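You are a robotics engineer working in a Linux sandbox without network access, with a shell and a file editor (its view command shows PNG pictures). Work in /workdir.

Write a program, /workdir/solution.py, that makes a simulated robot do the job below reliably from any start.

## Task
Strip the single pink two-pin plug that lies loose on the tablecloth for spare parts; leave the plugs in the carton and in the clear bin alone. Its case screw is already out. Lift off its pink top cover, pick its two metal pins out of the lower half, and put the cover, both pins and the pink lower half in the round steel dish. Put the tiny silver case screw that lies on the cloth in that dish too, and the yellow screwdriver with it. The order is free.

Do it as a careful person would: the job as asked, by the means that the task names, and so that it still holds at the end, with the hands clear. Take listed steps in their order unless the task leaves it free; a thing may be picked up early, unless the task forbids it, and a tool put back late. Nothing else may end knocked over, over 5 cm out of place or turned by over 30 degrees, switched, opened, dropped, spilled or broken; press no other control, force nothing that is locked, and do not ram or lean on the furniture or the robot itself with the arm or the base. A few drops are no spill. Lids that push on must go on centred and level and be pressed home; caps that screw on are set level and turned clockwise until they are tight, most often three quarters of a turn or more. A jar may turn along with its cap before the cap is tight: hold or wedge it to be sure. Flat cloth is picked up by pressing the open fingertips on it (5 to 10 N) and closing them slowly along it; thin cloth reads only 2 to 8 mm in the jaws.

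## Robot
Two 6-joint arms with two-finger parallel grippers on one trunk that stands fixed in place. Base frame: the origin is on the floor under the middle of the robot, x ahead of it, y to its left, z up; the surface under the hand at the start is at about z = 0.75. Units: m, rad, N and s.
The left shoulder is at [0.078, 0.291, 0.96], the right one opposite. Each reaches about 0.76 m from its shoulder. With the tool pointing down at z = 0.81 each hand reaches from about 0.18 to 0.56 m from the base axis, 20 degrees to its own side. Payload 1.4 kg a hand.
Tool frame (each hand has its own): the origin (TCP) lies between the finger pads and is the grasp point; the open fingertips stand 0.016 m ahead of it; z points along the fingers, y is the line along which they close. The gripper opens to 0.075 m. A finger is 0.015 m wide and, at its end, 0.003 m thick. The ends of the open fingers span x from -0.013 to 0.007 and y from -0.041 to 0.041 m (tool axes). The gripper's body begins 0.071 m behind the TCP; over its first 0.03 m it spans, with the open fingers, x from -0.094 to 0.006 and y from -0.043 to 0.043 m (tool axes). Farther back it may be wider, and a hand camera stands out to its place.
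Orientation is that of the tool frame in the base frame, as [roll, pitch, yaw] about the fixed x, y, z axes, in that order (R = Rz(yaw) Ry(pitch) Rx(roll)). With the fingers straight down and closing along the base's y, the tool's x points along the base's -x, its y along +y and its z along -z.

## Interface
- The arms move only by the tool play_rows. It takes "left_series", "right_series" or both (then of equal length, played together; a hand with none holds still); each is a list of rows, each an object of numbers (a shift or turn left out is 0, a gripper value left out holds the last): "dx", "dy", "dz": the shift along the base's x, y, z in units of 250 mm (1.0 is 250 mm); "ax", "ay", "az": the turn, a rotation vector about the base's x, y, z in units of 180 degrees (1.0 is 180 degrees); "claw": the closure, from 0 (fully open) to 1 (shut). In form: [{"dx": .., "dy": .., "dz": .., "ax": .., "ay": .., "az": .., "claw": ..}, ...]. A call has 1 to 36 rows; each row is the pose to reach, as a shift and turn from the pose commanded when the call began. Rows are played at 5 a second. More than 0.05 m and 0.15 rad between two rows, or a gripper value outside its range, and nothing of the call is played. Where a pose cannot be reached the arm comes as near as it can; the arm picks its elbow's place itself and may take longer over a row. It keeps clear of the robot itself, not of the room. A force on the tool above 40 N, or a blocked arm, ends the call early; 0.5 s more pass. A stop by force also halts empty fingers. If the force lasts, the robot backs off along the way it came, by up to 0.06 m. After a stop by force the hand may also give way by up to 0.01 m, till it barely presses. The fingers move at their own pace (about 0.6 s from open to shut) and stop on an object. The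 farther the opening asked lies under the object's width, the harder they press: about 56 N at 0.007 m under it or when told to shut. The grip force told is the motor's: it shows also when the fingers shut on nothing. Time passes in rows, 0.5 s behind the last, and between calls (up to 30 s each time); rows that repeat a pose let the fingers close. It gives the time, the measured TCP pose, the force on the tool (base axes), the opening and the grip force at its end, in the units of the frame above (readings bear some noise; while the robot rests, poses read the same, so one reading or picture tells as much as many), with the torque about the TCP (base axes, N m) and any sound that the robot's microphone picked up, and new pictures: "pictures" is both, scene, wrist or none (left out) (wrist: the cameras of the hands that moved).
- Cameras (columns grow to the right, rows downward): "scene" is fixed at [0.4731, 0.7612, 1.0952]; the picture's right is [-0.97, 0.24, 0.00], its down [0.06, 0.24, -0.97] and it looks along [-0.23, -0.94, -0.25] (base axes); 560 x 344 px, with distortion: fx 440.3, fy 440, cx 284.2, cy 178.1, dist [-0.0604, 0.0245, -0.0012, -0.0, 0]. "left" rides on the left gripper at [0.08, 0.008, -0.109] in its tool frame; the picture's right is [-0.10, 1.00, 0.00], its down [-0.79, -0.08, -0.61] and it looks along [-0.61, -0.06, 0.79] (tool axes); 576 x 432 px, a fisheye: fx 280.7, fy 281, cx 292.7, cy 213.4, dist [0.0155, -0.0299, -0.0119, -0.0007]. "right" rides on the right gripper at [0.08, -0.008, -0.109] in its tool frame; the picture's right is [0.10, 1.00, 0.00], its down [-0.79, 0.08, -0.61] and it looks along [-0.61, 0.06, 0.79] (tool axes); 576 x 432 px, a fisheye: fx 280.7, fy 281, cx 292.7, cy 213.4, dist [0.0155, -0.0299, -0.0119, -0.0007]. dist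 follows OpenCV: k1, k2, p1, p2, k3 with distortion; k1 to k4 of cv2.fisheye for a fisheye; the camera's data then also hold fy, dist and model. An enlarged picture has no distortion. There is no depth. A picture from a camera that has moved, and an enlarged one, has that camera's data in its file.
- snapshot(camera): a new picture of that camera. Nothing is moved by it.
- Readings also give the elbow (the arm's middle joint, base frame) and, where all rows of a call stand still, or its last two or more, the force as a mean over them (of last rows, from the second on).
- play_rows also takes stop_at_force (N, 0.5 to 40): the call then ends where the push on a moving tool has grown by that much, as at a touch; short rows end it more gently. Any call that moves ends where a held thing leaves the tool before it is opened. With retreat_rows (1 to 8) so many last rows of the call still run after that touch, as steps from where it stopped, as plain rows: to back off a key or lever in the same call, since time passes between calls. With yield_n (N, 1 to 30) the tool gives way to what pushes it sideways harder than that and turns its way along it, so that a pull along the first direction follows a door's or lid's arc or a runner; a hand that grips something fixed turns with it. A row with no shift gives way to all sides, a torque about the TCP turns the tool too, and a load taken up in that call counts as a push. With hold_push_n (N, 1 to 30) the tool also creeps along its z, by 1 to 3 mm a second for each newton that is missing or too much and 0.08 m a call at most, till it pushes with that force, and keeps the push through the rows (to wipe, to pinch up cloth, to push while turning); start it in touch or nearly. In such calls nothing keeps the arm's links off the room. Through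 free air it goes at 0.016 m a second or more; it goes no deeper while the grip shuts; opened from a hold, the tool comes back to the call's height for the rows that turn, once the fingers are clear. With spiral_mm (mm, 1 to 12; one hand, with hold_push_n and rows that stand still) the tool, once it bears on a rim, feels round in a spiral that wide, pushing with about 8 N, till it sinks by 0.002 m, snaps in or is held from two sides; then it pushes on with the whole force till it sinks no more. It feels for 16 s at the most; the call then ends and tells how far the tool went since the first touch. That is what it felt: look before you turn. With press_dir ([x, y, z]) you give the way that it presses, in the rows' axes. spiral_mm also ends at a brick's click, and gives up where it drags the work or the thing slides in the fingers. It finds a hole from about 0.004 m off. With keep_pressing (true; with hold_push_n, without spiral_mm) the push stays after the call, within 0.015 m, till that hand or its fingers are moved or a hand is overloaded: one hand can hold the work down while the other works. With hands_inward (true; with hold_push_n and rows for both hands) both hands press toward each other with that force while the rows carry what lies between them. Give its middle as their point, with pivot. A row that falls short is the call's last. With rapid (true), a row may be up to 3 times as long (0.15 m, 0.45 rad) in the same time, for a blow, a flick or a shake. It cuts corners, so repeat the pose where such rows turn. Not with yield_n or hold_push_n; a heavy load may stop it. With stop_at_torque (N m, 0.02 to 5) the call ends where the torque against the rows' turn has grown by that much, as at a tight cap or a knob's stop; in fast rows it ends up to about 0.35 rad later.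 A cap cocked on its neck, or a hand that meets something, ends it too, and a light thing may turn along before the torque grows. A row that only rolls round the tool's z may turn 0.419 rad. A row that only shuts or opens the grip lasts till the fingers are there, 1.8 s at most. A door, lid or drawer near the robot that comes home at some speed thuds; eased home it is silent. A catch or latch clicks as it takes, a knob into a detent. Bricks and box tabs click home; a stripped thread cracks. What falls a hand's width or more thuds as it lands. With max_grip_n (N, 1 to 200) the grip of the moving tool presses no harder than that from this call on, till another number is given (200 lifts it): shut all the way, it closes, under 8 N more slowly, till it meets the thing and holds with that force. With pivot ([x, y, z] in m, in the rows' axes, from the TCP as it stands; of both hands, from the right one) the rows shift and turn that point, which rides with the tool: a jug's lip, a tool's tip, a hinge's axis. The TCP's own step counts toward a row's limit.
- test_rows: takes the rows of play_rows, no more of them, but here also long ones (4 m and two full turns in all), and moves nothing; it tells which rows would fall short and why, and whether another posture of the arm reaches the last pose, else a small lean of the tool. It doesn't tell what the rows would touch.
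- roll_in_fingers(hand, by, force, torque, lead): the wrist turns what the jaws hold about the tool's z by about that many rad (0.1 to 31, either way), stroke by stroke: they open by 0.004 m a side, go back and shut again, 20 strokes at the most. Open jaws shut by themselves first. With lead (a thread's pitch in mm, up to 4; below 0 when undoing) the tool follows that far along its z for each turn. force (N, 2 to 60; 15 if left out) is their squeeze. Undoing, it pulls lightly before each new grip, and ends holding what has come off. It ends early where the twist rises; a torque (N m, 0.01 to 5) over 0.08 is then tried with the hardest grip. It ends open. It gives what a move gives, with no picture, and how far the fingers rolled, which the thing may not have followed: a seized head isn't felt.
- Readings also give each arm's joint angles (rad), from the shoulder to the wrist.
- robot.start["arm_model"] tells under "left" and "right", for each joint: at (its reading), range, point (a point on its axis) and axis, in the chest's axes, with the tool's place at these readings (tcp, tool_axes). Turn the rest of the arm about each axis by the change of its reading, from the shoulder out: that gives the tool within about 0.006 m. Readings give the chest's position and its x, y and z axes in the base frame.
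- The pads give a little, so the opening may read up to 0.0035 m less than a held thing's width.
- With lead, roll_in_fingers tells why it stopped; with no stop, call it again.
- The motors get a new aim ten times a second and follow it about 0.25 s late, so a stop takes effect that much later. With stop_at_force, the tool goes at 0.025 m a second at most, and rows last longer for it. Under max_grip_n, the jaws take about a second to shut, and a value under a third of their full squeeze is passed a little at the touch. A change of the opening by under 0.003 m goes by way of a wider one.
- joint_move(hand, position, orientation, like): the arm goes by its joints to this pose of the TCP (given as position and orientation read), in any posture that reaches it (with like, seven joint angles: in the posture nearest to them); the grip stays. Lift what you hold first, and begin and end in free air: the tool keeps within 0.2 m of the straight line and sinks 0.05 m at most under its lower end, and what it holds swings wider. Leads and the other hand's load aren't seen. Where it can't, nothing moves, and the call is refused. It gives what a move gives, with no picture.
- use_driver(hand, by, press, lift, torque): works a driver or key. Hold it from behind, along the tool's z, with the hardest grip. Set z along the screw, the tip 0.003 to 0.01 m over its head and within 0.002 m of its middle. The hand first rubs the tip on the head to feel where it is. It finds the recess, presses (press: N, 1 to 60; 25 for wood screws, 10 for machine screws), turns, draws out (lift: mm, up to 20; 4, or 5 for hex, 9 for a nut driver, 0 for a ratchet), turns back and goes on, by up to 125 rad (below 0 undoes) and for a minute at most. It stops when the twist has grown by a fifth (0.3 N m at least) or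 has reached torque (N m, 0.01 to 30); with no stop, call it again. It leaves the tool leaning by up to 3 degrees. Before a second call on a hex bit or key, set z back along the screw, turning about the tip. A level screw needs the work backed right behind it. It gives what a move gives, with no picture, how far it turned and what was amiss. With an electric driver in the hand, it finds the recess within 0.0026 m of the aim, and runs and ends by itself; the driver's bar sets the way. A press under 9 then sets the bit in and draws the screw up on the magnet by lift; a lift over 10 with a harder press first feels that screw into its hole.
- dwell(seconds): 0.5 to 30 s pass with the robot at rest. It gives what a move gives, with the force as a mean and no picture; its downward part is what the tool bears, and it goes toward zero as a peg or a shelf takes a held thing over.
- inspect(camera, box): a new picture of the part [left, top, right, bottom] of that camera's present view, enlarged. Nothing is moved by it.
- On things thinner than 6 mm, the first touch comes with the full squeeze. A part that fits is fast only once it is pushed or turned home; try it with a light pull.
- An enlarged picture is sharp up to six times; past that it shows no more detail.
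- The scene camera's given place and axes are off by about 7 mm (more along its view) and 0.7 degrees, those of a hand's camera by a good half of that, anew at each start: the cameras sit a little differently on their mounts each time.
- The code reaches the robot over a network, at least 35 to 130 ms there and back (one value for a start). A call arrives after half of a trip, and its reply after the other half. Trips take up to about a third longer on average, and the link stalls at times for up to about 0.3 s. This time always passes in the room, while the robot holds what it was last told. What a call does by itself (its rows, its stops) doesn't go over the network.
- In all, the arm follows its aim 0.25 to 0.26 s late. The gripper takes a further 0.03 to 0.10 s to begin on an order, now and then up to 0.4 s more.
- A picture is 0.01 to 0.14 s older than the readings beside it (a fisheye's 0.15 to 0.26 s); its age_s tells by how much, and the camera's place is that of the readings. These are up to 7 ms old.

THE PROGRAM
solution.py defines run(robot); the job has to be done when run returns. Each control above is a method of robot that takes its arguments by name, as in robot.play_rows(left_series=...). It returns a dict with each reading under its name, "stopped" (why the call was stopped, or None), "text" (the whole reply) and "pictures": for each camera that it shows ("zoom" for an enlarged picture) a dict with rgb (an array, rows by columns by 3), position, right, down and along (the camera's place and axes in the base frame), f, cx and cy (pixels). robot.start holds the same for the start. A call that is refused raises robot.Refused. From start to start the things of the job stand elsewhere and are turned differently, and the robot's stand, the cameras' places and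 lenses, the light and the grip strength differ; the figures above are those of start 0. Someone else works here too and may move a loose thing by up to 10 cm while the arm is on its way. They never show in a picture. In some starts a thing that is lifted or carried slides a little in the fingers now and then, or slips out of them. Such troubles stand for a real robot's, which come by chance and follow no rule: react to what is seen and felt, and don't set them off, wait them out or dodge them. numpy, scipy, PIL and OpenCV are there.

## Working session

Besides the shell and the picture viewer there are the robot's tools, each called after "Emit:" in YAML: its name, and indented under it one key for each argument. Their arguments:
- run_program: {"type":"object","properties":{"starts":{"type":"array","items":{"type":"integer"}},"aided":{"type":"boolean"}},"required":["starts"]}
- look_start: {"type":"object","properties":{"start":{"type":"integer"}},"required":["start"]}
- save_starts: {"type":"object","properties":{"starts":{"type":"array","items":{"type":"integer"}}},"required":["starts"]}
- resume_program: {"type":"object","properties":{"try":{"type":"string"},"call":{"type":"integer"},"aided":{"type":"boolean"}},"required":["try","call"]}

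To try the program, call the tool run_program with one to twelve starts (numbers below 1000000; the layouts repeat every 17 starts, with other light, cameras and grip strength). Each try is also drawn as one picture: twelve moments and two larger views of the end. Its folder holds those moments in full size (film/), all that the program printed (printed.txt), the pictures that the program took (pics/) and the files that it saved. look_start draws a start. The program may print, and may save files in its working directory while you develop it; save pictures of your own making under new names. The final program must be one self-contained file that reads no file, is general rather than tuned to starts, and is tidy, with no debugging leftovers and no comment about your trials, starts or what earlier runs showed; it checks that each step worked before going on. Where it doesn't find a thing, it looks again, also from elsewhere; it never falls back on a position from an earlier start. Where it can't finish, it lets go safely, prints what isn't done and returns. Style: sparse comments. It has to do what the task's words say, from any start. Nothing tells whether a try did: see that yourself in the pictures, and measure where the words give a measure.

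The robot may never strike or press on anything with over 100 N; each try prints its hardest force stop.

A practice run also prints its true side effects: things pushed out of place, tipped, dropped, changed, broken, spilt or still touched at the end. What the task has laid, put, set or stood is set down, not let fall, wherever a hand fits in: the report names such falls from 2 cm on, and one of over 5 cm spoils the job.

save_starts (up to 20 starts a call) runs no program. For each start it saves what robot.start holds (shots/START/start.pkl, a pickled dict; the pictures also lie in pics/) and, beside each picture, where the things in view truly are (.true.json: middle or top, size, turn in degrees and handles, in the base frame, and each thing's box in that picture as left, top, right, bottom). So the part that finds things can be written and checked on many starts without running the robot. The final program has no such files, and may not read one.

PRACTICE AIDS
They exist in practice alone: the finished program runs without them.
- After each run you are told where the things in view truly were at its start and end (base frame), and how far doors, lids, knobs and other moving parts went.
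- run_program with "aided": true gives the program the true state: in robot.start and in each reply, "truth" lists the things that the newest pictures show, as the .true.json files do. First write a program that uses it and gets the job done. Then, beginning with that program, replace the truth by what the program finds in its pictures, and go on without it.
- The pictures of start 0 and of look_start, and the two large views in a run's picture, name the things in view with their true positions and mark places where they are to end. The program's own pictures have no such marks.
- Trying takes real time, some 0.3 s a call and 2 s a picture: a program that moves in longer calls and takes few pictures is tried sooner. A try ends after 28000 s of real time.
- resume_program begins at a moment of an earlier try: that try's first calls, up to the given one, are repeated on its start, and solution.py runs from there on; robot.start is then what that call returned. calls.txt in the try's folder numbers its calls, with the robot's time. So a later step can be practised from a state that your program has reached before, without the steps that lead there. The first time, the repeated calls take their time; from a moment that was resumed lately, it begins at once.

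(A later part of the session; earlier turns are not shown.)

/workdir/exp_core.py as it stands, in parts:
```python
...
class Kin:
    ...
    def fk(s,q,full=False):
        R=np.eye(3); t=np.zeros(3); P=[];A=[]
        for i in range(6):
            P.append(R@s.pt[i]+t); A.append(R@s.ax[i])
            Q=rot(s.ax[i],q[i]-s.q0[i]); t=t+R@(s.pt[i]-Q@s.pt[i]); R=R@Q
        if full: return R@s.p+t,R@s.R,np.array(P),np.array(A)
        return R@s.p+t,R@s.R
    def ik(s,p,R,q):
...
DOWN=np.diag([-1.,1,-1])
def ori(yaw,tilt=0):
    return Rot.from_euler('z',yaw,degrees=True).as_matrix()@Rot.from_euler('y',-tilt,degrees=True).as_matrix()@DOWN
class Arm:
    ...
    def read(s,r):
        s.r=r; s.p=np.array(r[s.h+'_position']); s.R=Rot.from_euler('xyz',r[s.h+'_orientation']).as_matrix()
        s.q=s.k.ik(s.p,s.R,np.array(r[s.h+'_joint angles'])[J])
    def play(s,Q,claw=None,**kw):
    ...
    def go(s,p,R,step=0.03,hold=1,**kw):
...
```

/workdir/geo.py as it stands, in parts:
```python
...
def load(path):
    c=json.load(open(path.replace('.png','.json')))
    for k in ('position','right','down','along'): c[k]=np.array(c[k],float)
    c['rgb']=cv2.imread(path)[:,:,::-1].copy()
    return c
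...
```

View /workdir/pics/a.png

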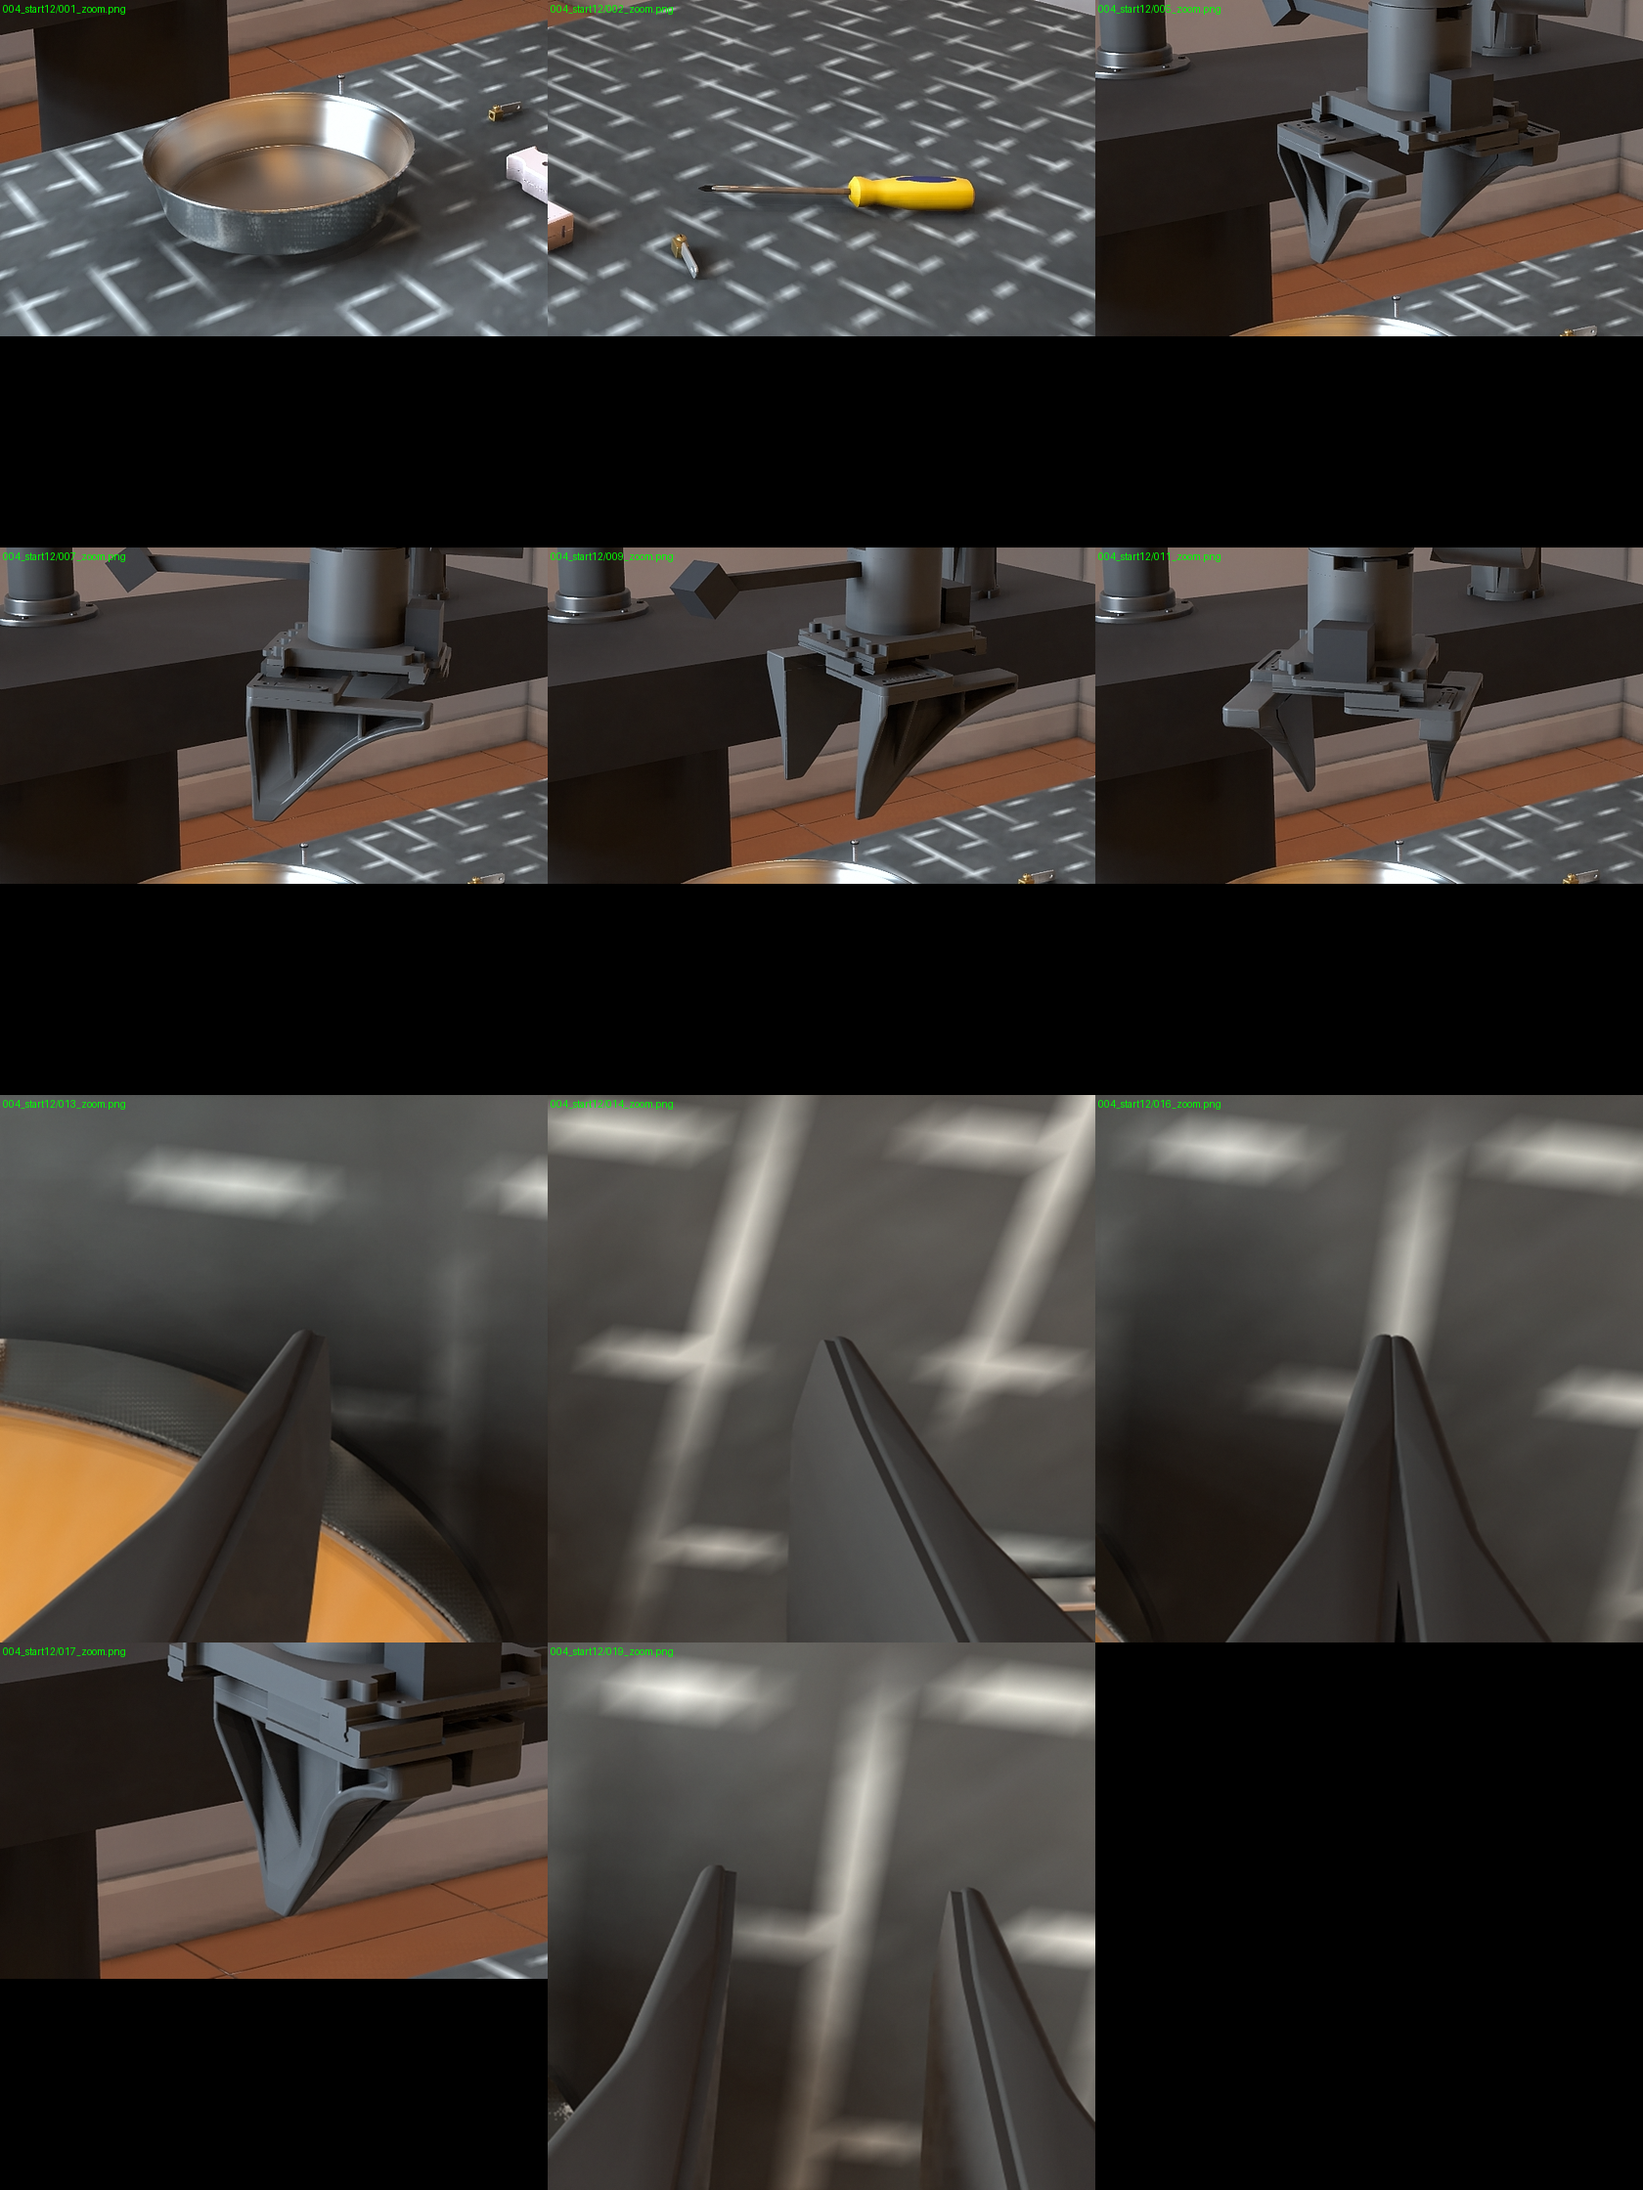

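```bash
cd /workdir; cat > reach.py <<'EOF'
import pickle
exec(open('exp_core.py').read())
S=pickle.load(open('shots/0/start.pkl','rb'))
k=Kin(S,'right')
def ok(r,z,psi,th,ph):
    R=Rot.from_euler('zyx',[0,0,0]).as_matrix()
    R=Rot.from_euler('ZYX',[psi,-th,ph],degrees=True).as_matrix()@DOWN
    p=np.array([0.06+r,-0.3,z]); q=np.array([0,0.8,1.2,1.0,1.57,-np.radians(psi)])
    q=k.ik(p,R,q); p1,R1=k.fk(q)
    return np.linalg.norm(p1-p)<1e-4 and (q>k.lim[:,0]+.05).all() and (q<k.lim[:,1]-.05).all()
for z in (0.766,0.82,0.9):
  print('z',z)
  for psi in (0,30,60,90,110):
    print(psi,[ (th,ph,round(max([r for r in np.arange(0.3,0.75,0.01) if ok(r,z,psi,th,ph)] or [0]),2).__float__()) for th,ph in ((-15,0),(0,0),(10,0),(20,0),(30,0),(40,0),(0,-10),(0,-20),(20,-15))])
EOF
python3 reach.py
cat > exp.py <<'EOF'
def run(robot):
    L,Rt=Arm(robot,'left'),Arm(robot,'right')
    for A,s in ((L,1),(Rt,-1)):
        A.go([0.42,s*0.12,0.84],ori(-s*20,10))
        qc=A.q.copy(); q0=A.q.copy()
        for k in [1]*14+[-1]*28+[1]*14:
            qc=qc+k*np.array([1,2,2,1.5,1,1])*1e-3
            A.play([qc]); print((qc-q0)*1000,(A.q-q0)*1000,A.r[A.h+'_force'])
    r=robot.joint_move(hand='right',position=[0.33,-0.05,0.86],orientation=[3.1416,0,3.1416]); print(r['text'])
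    pickle.dump(dict(log=Rt.log,start=robot.start),open('log.pkl','wb'))
EOF
cat exp_core.py exp.py > solution.py
```

```text
z 0.766
0 [(-15, 0, 0.42), (0, 0, 0.49), (10, 0, 0.53), (20, 0, 0.57), (30, 0, 0.61), (40, 0, 0.65), (0, -10, 0.48), (0, -20, 0.48), (20, -15, 0.57)]
30 [(-15, 0, 0.43), (0, 0, 0.49), (10, 0, 0.53), (20, 0, 0.56), (30, 0, 0.6), (40, 0, 0.64), (0, -10, 0.51), (0, -20, 0.53), (20, -15, 0.59)]
60 [(-15, 0, 0.47), (0, 0, 0.51), (10, 0, 0.53), (20, 0, 0.55), (30, 0, 0.57), (40, 0, 0.59), (0, -10, 0.54), (0, -20, 0.57), (20, -15, 0.6)]
90 [(-15, 0, 0.52), (0, 0, 0.53), (10, 0, 0.53), (20, 0, 0.53), (30, 0, 0.52), (40, 0, 0.52), (0, -10, 0.57), (0, -20, 0.61), (20, -15, 0.59)]
110 [(-15, 0, 0.56), (0, 0, 0.54), (10, 0, 0.53), (20, 0, 0.51), (30, 0, 0.0), (40, 0, 0.0), (0, -10, 0.58), (0, -20, 0.62), (20, -15, 0.57)]
z 0.82
0 [(-15, 0, 0.4), (0, 0, 0.48), (10, 0, 0.52), (20, 0, 0.56), (30, 0, 0.61), (40, 0, 0.65), (0, -10, 0.48), (0, -20, 0.47), (20, -15, 0.56)]
30 [(-15, 0, 0.42), (0, 0, 0.48), (10, 0, 0.52), (20, 0, 0.56), (30, 0, 0.59), (40, 0, 0.63), (0, -10, 0.5), (0, -20, 0.52), (20, -15, 0.59)]
60 [(-15, 0, 0.46), (0, 0, 0.5), (10, 0, 0.52), (20, 0, 0.54), (30, 0, 0.56), (40, 0, 0.58), (0, -10, 0.53), (0, -20, 0.57), (20, -15, 0.6)]
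90 [(-15, 0, 0.51), (0, 0, 0.52), (10, 0, 0.52), (20, 0, 0.52), (30, 0, 0.51), (40, 0, 0.5), (0, -10, 0.56), (0, -20, 0.6), (20, -15, 0.58)]
110 [(-15, 0, 0.55), (0, 0, 0.53), (10, 0, 0.52), (20, 0, 0.5), (30, 0, 0.0), (40, 0, 0.0), (0, -10, 0.58), (0, -20, 0.62), (20, -15, 0.57)]
z 0.9
0 [(-15, 0, 0.35), (0, 0, 0.44), (10, 0, 0.5), (20, 0, 0.54), (30, 0, 0.58), (40, 0, 0.63), (0, -10, 0.44), (0, -20, 0.44), (20, -15, 0.54)]
30 [(-15, 0, 0.36), (0, 0, 0.45), (10, 0, 0.49), (20, 0, 0.53), (30, 0, 0.57), (40, 0, 0.61), (0, -10, 0.48), (0, -20, 0.5), (20, -15, 0.56)]
60 [(-15, 0, 0.41), (0, 0, 0.46), (10, 0, 0.49), (20, 0, 0.52), (30, 0, 0.54), (40, 0, 0.56), (0, -10, 0.51), (0, -20, 0.55), (20, -15, 0.57)]
90 [(-15, 0, 0.48), (0, 0, 0.49), (10, 0, 0.48), (20, 0, 0.48), (30, 0, 0.47), (40, 0, 0.46), (0, -10, 0.54), (0, -20, 0.58), (20, -15, 0.56)]
110 [(-15, 0, 0.53), (0, 0, 0.5), (10, 0, 0.48), (20, 0, 0.45), (30, 0, 0.0), (40, 0, 0.0), (0, -10, 0.55), (0, -20, 0.6), (20, -15, 0.54)]
```

Emit:
run_program:
  starts: [12]

```text
start 12: the program ran to its end; ended at 93 s after 115 calls; force stops 0; side effects: none; picture: runs/005_start12/film.png
truly, at the start (base frame, m): plug cover middle [0.494, 0.05, 0.762], turned -90.0 degrees; parts dish top [0.428, -0.091, 0.764], turned 1.0 degrees; plug pin middle [0.563, 0.091, 0.754], turned -121.0 degrees; plug pin middle [0.401, 0.1, 0.754], turned 4.0 degrees; upper-row plug middle [0.494, 0.05, 0.754], turned -90.0 degrees; yellow screwdriver middle [0.568, 0.201, 0.759], turned -129.0 degrees; steel parts dish middle [0.428, -0.091, 0.771], turned 1.0 degrees
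truly, at the end (base frame, m): plug cover middle [0.494, 0.05, 0.762], turned -90.0 degrees; parts dish top [0.428, -0.091, 0.764], turned 1.0 degrees; plug pin middle [0.563, 0.091, 0.754], turned -121.0 degrees; plug pin middle [0.401, 0.1, 0.754], turned 4.0 degrees; upper-row plug middle [0.494, 0.05, 0.754], turned -90.0 degrees; case screw middle [0.303, 0.029, 0.757], turned -48.0 degrees; yellow screwdriver middle [0.568, 0.201, 0.759], turned -129.0 degrees; steel parts dish middle [0.428, -0.091, 0.771], turned 1.0 degrees
.9] [0.8, 0.9, -1.9]
[ -9.  -18.  -18.  -13.5  -9.   -9. ] [ -4.1  -0.6 -14.4  -6.1  -0.3  -2.5] [1.4, 0.8, -2.8]
[-10. -20. -20. -15. -10. -10.] [ -5.5  -6.6 -16.8 -15.1  -2.5  -3.3] [3.1, 1.5, -0.6]
[-11.  -22.  -22.  -16.5 -11.  -11. ] [ -7.3  -7.  -19.5 -12.   -2.9  -5.1] [-2.3, -1.1, -2.7]
[-12. -24. -24. -18. -12. -12.] [ -9.2  -7.2 -21.1 -14.8  -7.4  -5.1] [-0.5, -0.3, -1.9]
[-13.  -26.  -26.  -19.5 -13.  -13. ] [ -9.1 -10.4 -19.9 -19.7  -6.3 -11.9] [0.1, 0.4, -1.7]
[-14. -28. -28. -21. -14. -14.] [ -9.5 -15.8 -20.6 -22.6  -7.  -10.6] [1.6, 0.8, -0.9]
[-13.  -26.  -26.  -19.5 -13.  -13. ] [ -9.3 -15.5 -20.6 -23.1  -8.9 -10.4] [2.4, 1.8, -1.2]
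[-12. -24. -24. -18. -12. -12.] [ -9.2 -15.  -22.1 -18.   -8.3 -10.2] [0.4, 1.6, -1.1]
[-11.  -22.  -22.  -16.5 -11.  -11. ] [ -9.4 -15.2 -21.9 -18.1  -8.4 -10.4] [2.8, 1.9, -0.4]
[-10. -20. -20. -15. -10. -10.] [ -8.5 -15.7 -20.6 -17.7  -7.7 -11.5] [0.9, 0.5, 0.6]
[ -9.  -18.  -18.  -13.5  -9.   -9. ] [ -6.4 -16.6 -12.5 -18.   -8.4 -11.2] [-4.2, -2.5, -0.8]
[ -8. -16. -16. -12.  -8.  -8.] [ -8.9 -16.3 -12.5 -18.3  -8.5 -11.7] [2.7, 2.0, 0.3]
[ -7.  -14.  -14.  -10.5  -7.   -7. ] [ -7.5 -15.3 -11.5 -13.   -6.   -6.3] [0.2, 0.0, 0.3]
[ -6. -12. -12.  -9.  -6.  -6.] [ -5.3 -16.1  -9.8 -15.   -5.9  -6.1] [4.0, 1.8, 0.6]
[ -5.  -10.  -10.   -7.5  -5.   -5. ] [ -5.3 -15.  -10.4 -12.5  -6.6  -8. ] [1.2, 0.1, 1.0]
[-4. -8. -8. -6. -4. -4.] [ -4.2 -15.1  -6.4  -4.3  -6.6  -6.6] [3.9, 2.1, 0.3]
[-3.  -6.  -6.  -4.5 -3.  -3. ] [ -3.9 -15.2  -4.2  -7.5  -6.5  -6.4] [4.0, 1.4, 1.3]
[-2. -4. -4. -3. -2. -2.] [ -3.5 -14.9   3.  -11.9  -6.7  -5.9] [3.8, 2.0, 0.3]
[-1.  -2.  -2.  -1.5 -1.  -1. ] [ -3.2 -10.9   1.3  -4.8  -2.7  -0.5] [-3.1, -1.6, 0.3]
[0. 0. 0. 0. 0. 0.] [ -3.2 -13.    3.9  -7.5  -4.    1.4] [3.9, 1.2, 0.7]
t: 92.9
left_position: [0.4232, 0.1181, 0.8427]
left_orientation: [-3.138, 0.187, 2.794]
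left_force: [0.5, -1.6, 0.0]
left_wrist_torque: [-0.02, 0.03, -0.03]
left_gripper_width: 0.0751
left_grip_force: 0.0
left_joint angles: [0.459, 0.602, 0.0, 1.576, 0.778, 1.588, 0.11]
left_elbow: [0.2123, 0.2232, 1.1748]
right_position: [0.3281, -0.0536, 0.8532]
right_orientation: [-3.13, -0.018, -3.138]
right_force: [4.1, 3.5, -2.8]
right_wrist_torque: [-0.05, -0.03, 0.06]
right_gripper_width: 0.0749
right_grip_force: 0.0
right_joint angles: [0.668, 0.586, 0.0, 1.576, 1.0, 1.569, 0.665]
right_elbow: [0.19, -0.1981, 1.182]
chest position: [0.0001, 0.0, 0.96]
chest axes: [[1.0, 0.0, 0.0], [0.0, 1.0, 0.0], [0.0, 0.0, 1.0]]
```

```bash
cd /workdir; R=$(ls -d runs/* | tail -1); echo $R; head -56 $R/printed.txt | tr -s ' '; tail -22 $R/printed.txt | grep right
```

```text
runs/005_start12
[1. 2. 2. 1.5 1. 1. ] [-0.6 -0.2 0.3 1.9 0. 1.4] [-1.9, 1.0, -0.6]
[2. 4. 4. 3. 2. 2.] [ 0. -1.7 4.1 -0.3 0.1 2.1] [2.9, -0.9, 0.6]
[3. 6. 6. 4.5 3. 3. ] [ 0.5 -1.9 5.2 -1.3 0.2 2.5] [2.6, -0.3, 1.6]
[4. 8. 8. 6. 4. 4.] [1.6 0.1 2. 7.1 1.2 1.8] [0.6, 1.1, 0.7]
[ 5. 10. 10. 7.5 5. 5. ] [ 1.2 -1.2 8.9 3.4 1. 1.4] [-0.5, 0.7, 0.9]
[ 6. 12. 12. 9. 6. 6.] [ 1.6 0.8 11.4 4. 0.4 1.9] [-2.0, 2.4, 1.6]
[ 7. 14. 14. 10.5 7. 7. ] [ 5. 6.8 14.9 10.9 2.9 4.5] [-5.2, 3.0, 0.6]
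[ 8. 16. 16. 12. 8. 8.] [ 5. 6.6 14.7 11.3 2.9 4.5] [-0.2, -0.2, 1.3]
[ 9. 18. 18. 13.5 9. 9. ] [ 5. 8.5 14.3 12.7 1.6 4.6] [-0.9, 1.1, 0.3]
[10. 20. 20. 15. 10. 10.] [ 8.2 8.2 20.2 11.9 8.2 5.9] [-2.3, 2.0, 1.6]
[11. 22. 22. 16.5 11. 11. ] [ 9.3 8.9 20.7 12.6 7.9 5. ] [0.6, 0.1, 0.9]
[12. 24. 24. 18. 12. 12.] [ 9.5 14.6 23.9 17.9 8.2 5.4] [-6.2, 3.2, 1.4]
[13. 26. 26. 19.5 13. 13. ] [10.3 14.2 25.9 17.3 8.2 6.3] [0.9, 0.2, 0.9]
[14. 28. 28. 21. 14. 14.] [10.4 15.9 27.7 18. 8.5 13.3] [0.3, -0.3, 1.0]
[13. 26. 26. 19.5 13. 13. ] [ 8.8 17.4 28.4 18.7 8. 11.8] [-2.0, 1.1, 1.2]
[12. 24. 24. 18. 12. 12.] [ 9.5 18.8 25.9 17.8 8.3 12.4] [-1.8, 1.9, -0.3]
[11. 22. 22. 16.5 11. 11. ] [ 9. 17.8 25.8 18.9 8.3 12. ] [-3.9, 1.7, -0.9]
[10. 20. 20. 15. 10. 10.] [ 7.4 17.7 25.4 11.5 9.3 12.3] [2.1, -1.2, -0.7]
[ 9. 18. 18. 13.5 9. 9. ] [ 9. 18.9 19.1 17.5 9.1 11.9] [-3.8, 2.2, -1.2]
[ 8. 16. 16. 12. 8. 8.] [ 7. 18.9 17.7 15.9 8.5 11.8] [-3.1, 1.9, -0.3]
[ 7. 14. 14. 10.5 7. 7. ] [ 8.1 18.3 17.7 14.5 9.4 8.9] [-4.3, 1.7, -1.0]
[ 6. 12. 12. 9. 6. 6.] [ 6.4 17.7 17.2 10.5 8.1 9.2] [-1.1, 0.9, -1.4]
[ 5. 10. 10. 7.5 5. 5. ] [ 5.9 18.3 12.9 12.1 8.2 8.6] [-0.5, 0.0, -1.7]
[4. 8. 8. 6. 4. 4.] [ 4.3 16. 13.7 10.6 8. 4. ] [2.2, -1.0, -1.9]
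[3. 6. 6. 4.5 3. 3. ] [ 5.3 17.3 11.2 6.8 8.7 4.9] [1.5, -0.7, -1.4]
[2. 4. 4. 3. 2. 2.] [ 4.4 14.8 10.9 3.4 7.1 2.9] [2.1, -1.5, -1.6]
[1. 2. 2. 1.5 1. 1. ] [ 4. 14.5 8.7 3.8 7.3 2.5] [0.1, -0.9, -0.7]
[ 0. 0. 0. 0. 0. -0.] [ 4.2 13.3 4.5 4.4 8.4 5.6] [0.8, -0.6, -1.3]
[-1. -2. -2. -1.5 -1. -1. ] [ 3.8 12.6 2.6 3.8 7.5 4.1] [0.1, -0.5, -1.3]
[-2. -4. -4. -3. -2. -2.] [ 3.3 14. -2.9 4.9 7.8 3.5] [-0.6, -1.1, -1.8]
[-3. -6. -6. -4.5 -3. -3. ] [ 2.4 10.6 -7.7 1.9 6.9 2.4] [5.9, -4.2, -1.4]
[-4. -8. -8. -6. -4. -4.] [ 2. 9.5 -8.4 -0.3 7.3 2. ] [-1.6, -0.5, -1.5]
[ -5. -10. -10. -7.5 -5. -5. ] [ 2.1 8.8 -11.1 0.2 8. 4. ] [0.1, -1.9, -2.2]
[ -6. -12. -12. -9. -6. -6.] [ -1.5 5.7 -15.7 -1.2 -1.2 -2.7] [6.8, -3.0, -1.4]
[ -7. -14. -14. -10.5 -7. -7. ] [ -3.4 3.4 -13.2 -5.5 -1.3 -5.6] [0.9, -1.5, -2.6]
[ -8. -16. -16. -12. -8. -8.] [ -5.5 -0.6 -13.4 -7.5 -2.7 -5.8] [-4.1, 2.0, -1.1]
[ -9. -18. -18. -13.5 -9. -9. ] [ -5.5 -2.4 -13.8 -8.2 -2.2 -4. ] [0.3, -0.6, -1.9]
[-10. -20. -20. -15. -10. -10.] [ -5.4 -2.9 -20.7 -9.7 -1.2 -4.1] [-0.4, -0.9, -1.7]
[-11. -22. -22. -16.5 -11. -11. ] [ -6.4 -5.6 -23.8 -9. -1.8 -5.1] [-1.5, 0.3, -1.6]
[-12. -24. -24. -18. -12. -12.] [ -7.2 -9.1 -23.4 -13.3 -4.3 -11. ] [-3.3, 0.3, -1.5]
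[-13. -26. -26. -19.5 -13. -13. ] [ -7.2 -13.1 -20.8 -18.8 -3.4 -10.2] [1.8, -1.5, -2.2]
[-14. -28. -28. -21. -14. -14.] [ -7.4 -12.8 -28.2 -14.7 -3.1 -10.4] [4.6, -2.3, -1.3]
[-13. -26. -26. -19.5 -13. -13. ] [ -8.9 -12.7 -27. -18.7 -9.8 -10. ] [0.6, -1.1, -1.4]
[-12. -24. -24. -18. -12. -12.] [ -9. -14.7 -24. -21.7 -9.6 -10.1] [3.0, -2.4, -0.8]
[-11. -22. -22. -16.5 -11. -11. ] [ -8.4 -14.2 -24.8 -16.3 -8. -9.5] [-0.7, -1.3, 0.2]
[-10. -20. -20. -15. -10. -10.] [ -7.5 -13.9 -25.6 -14.7 -8.3 -10.5] [1.3, -1.2, -0.5]
[ -9. -18. -18. -13.5 -9. -9. ] [ -7.1 -14.2 -20.6 -9.4 -8.3 -9.8] [-2.5, 1.9, -1.0]
[ -8. -16. -16. -12. -8. -8.] [ -6.3 -14.4 -21.5 -8.2 -8.1 -9.1] [3.9, -1.6, 0.6]
[ -7. -14. -14. -10.5 -7. -7. ] [ -6.5 -13.9 -17.4 -7.7 -7.7 -9.2] [-0.7, 0.8, -0.4]
[ -6. -12. -12. -9. -6. -6.] [ -5.4 -14.6 -13.4 -9.2 -8.8 -9. ] [2.5, -0.5, 1.1]
[ -5. -10. -10. -7.5 -5. -5. ] [ -5.8 -14.8 -8. -11.2 -8.2 -9.3] [1.6, -0.4, 1.0]
[-4. -8. -8. -6. -4. -4.] [ -6.3 -14.6 -7.1 -10.3 -8.6 -9.8] [4.2, -1.2, -0.8]
[-3. -6. -6. -4.5 -3. -3. ] [ -7.1 -14.5 -7. -5.5 -7.8 -3.6] [3.8, -2.4, 0.0]
[-2. -4. -4. -3. -2. -2.] [ -5.2 -10.7 -3.2 -4.1 -7.8 -3.5] [-3.9, 2.0, 0.1]
[-1. -2. -2. -1.5 -1. -1. ] [ -4.2 -10.5 -3.9 -3.5 -8. -4.5] [-0.4, 1.1, 0.6]
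[ 0. 0. 0. 0. 0. -0.] [-4.1 -9.6 -3.4 -3. -8.2 -4.3] [-0.3, 0.7, 1.9]
right_position: [0.3281, -0.0536, 0.8532]
right_orientation: [-3.13, -0.018, -3.138]
right_force: [4.1, 3.5, -2.8]
right_wrist_torque: [-0.05, -0.03, 0.06]
right_gripper_width: 0.0749
right_grip_force: 0.0
right_joint angles: [0.668, 0.586, 0.0, 1.576, 1.0, 1.569, 0.665]
right_elbow: [0.19, -0.1981, 1.182]
```

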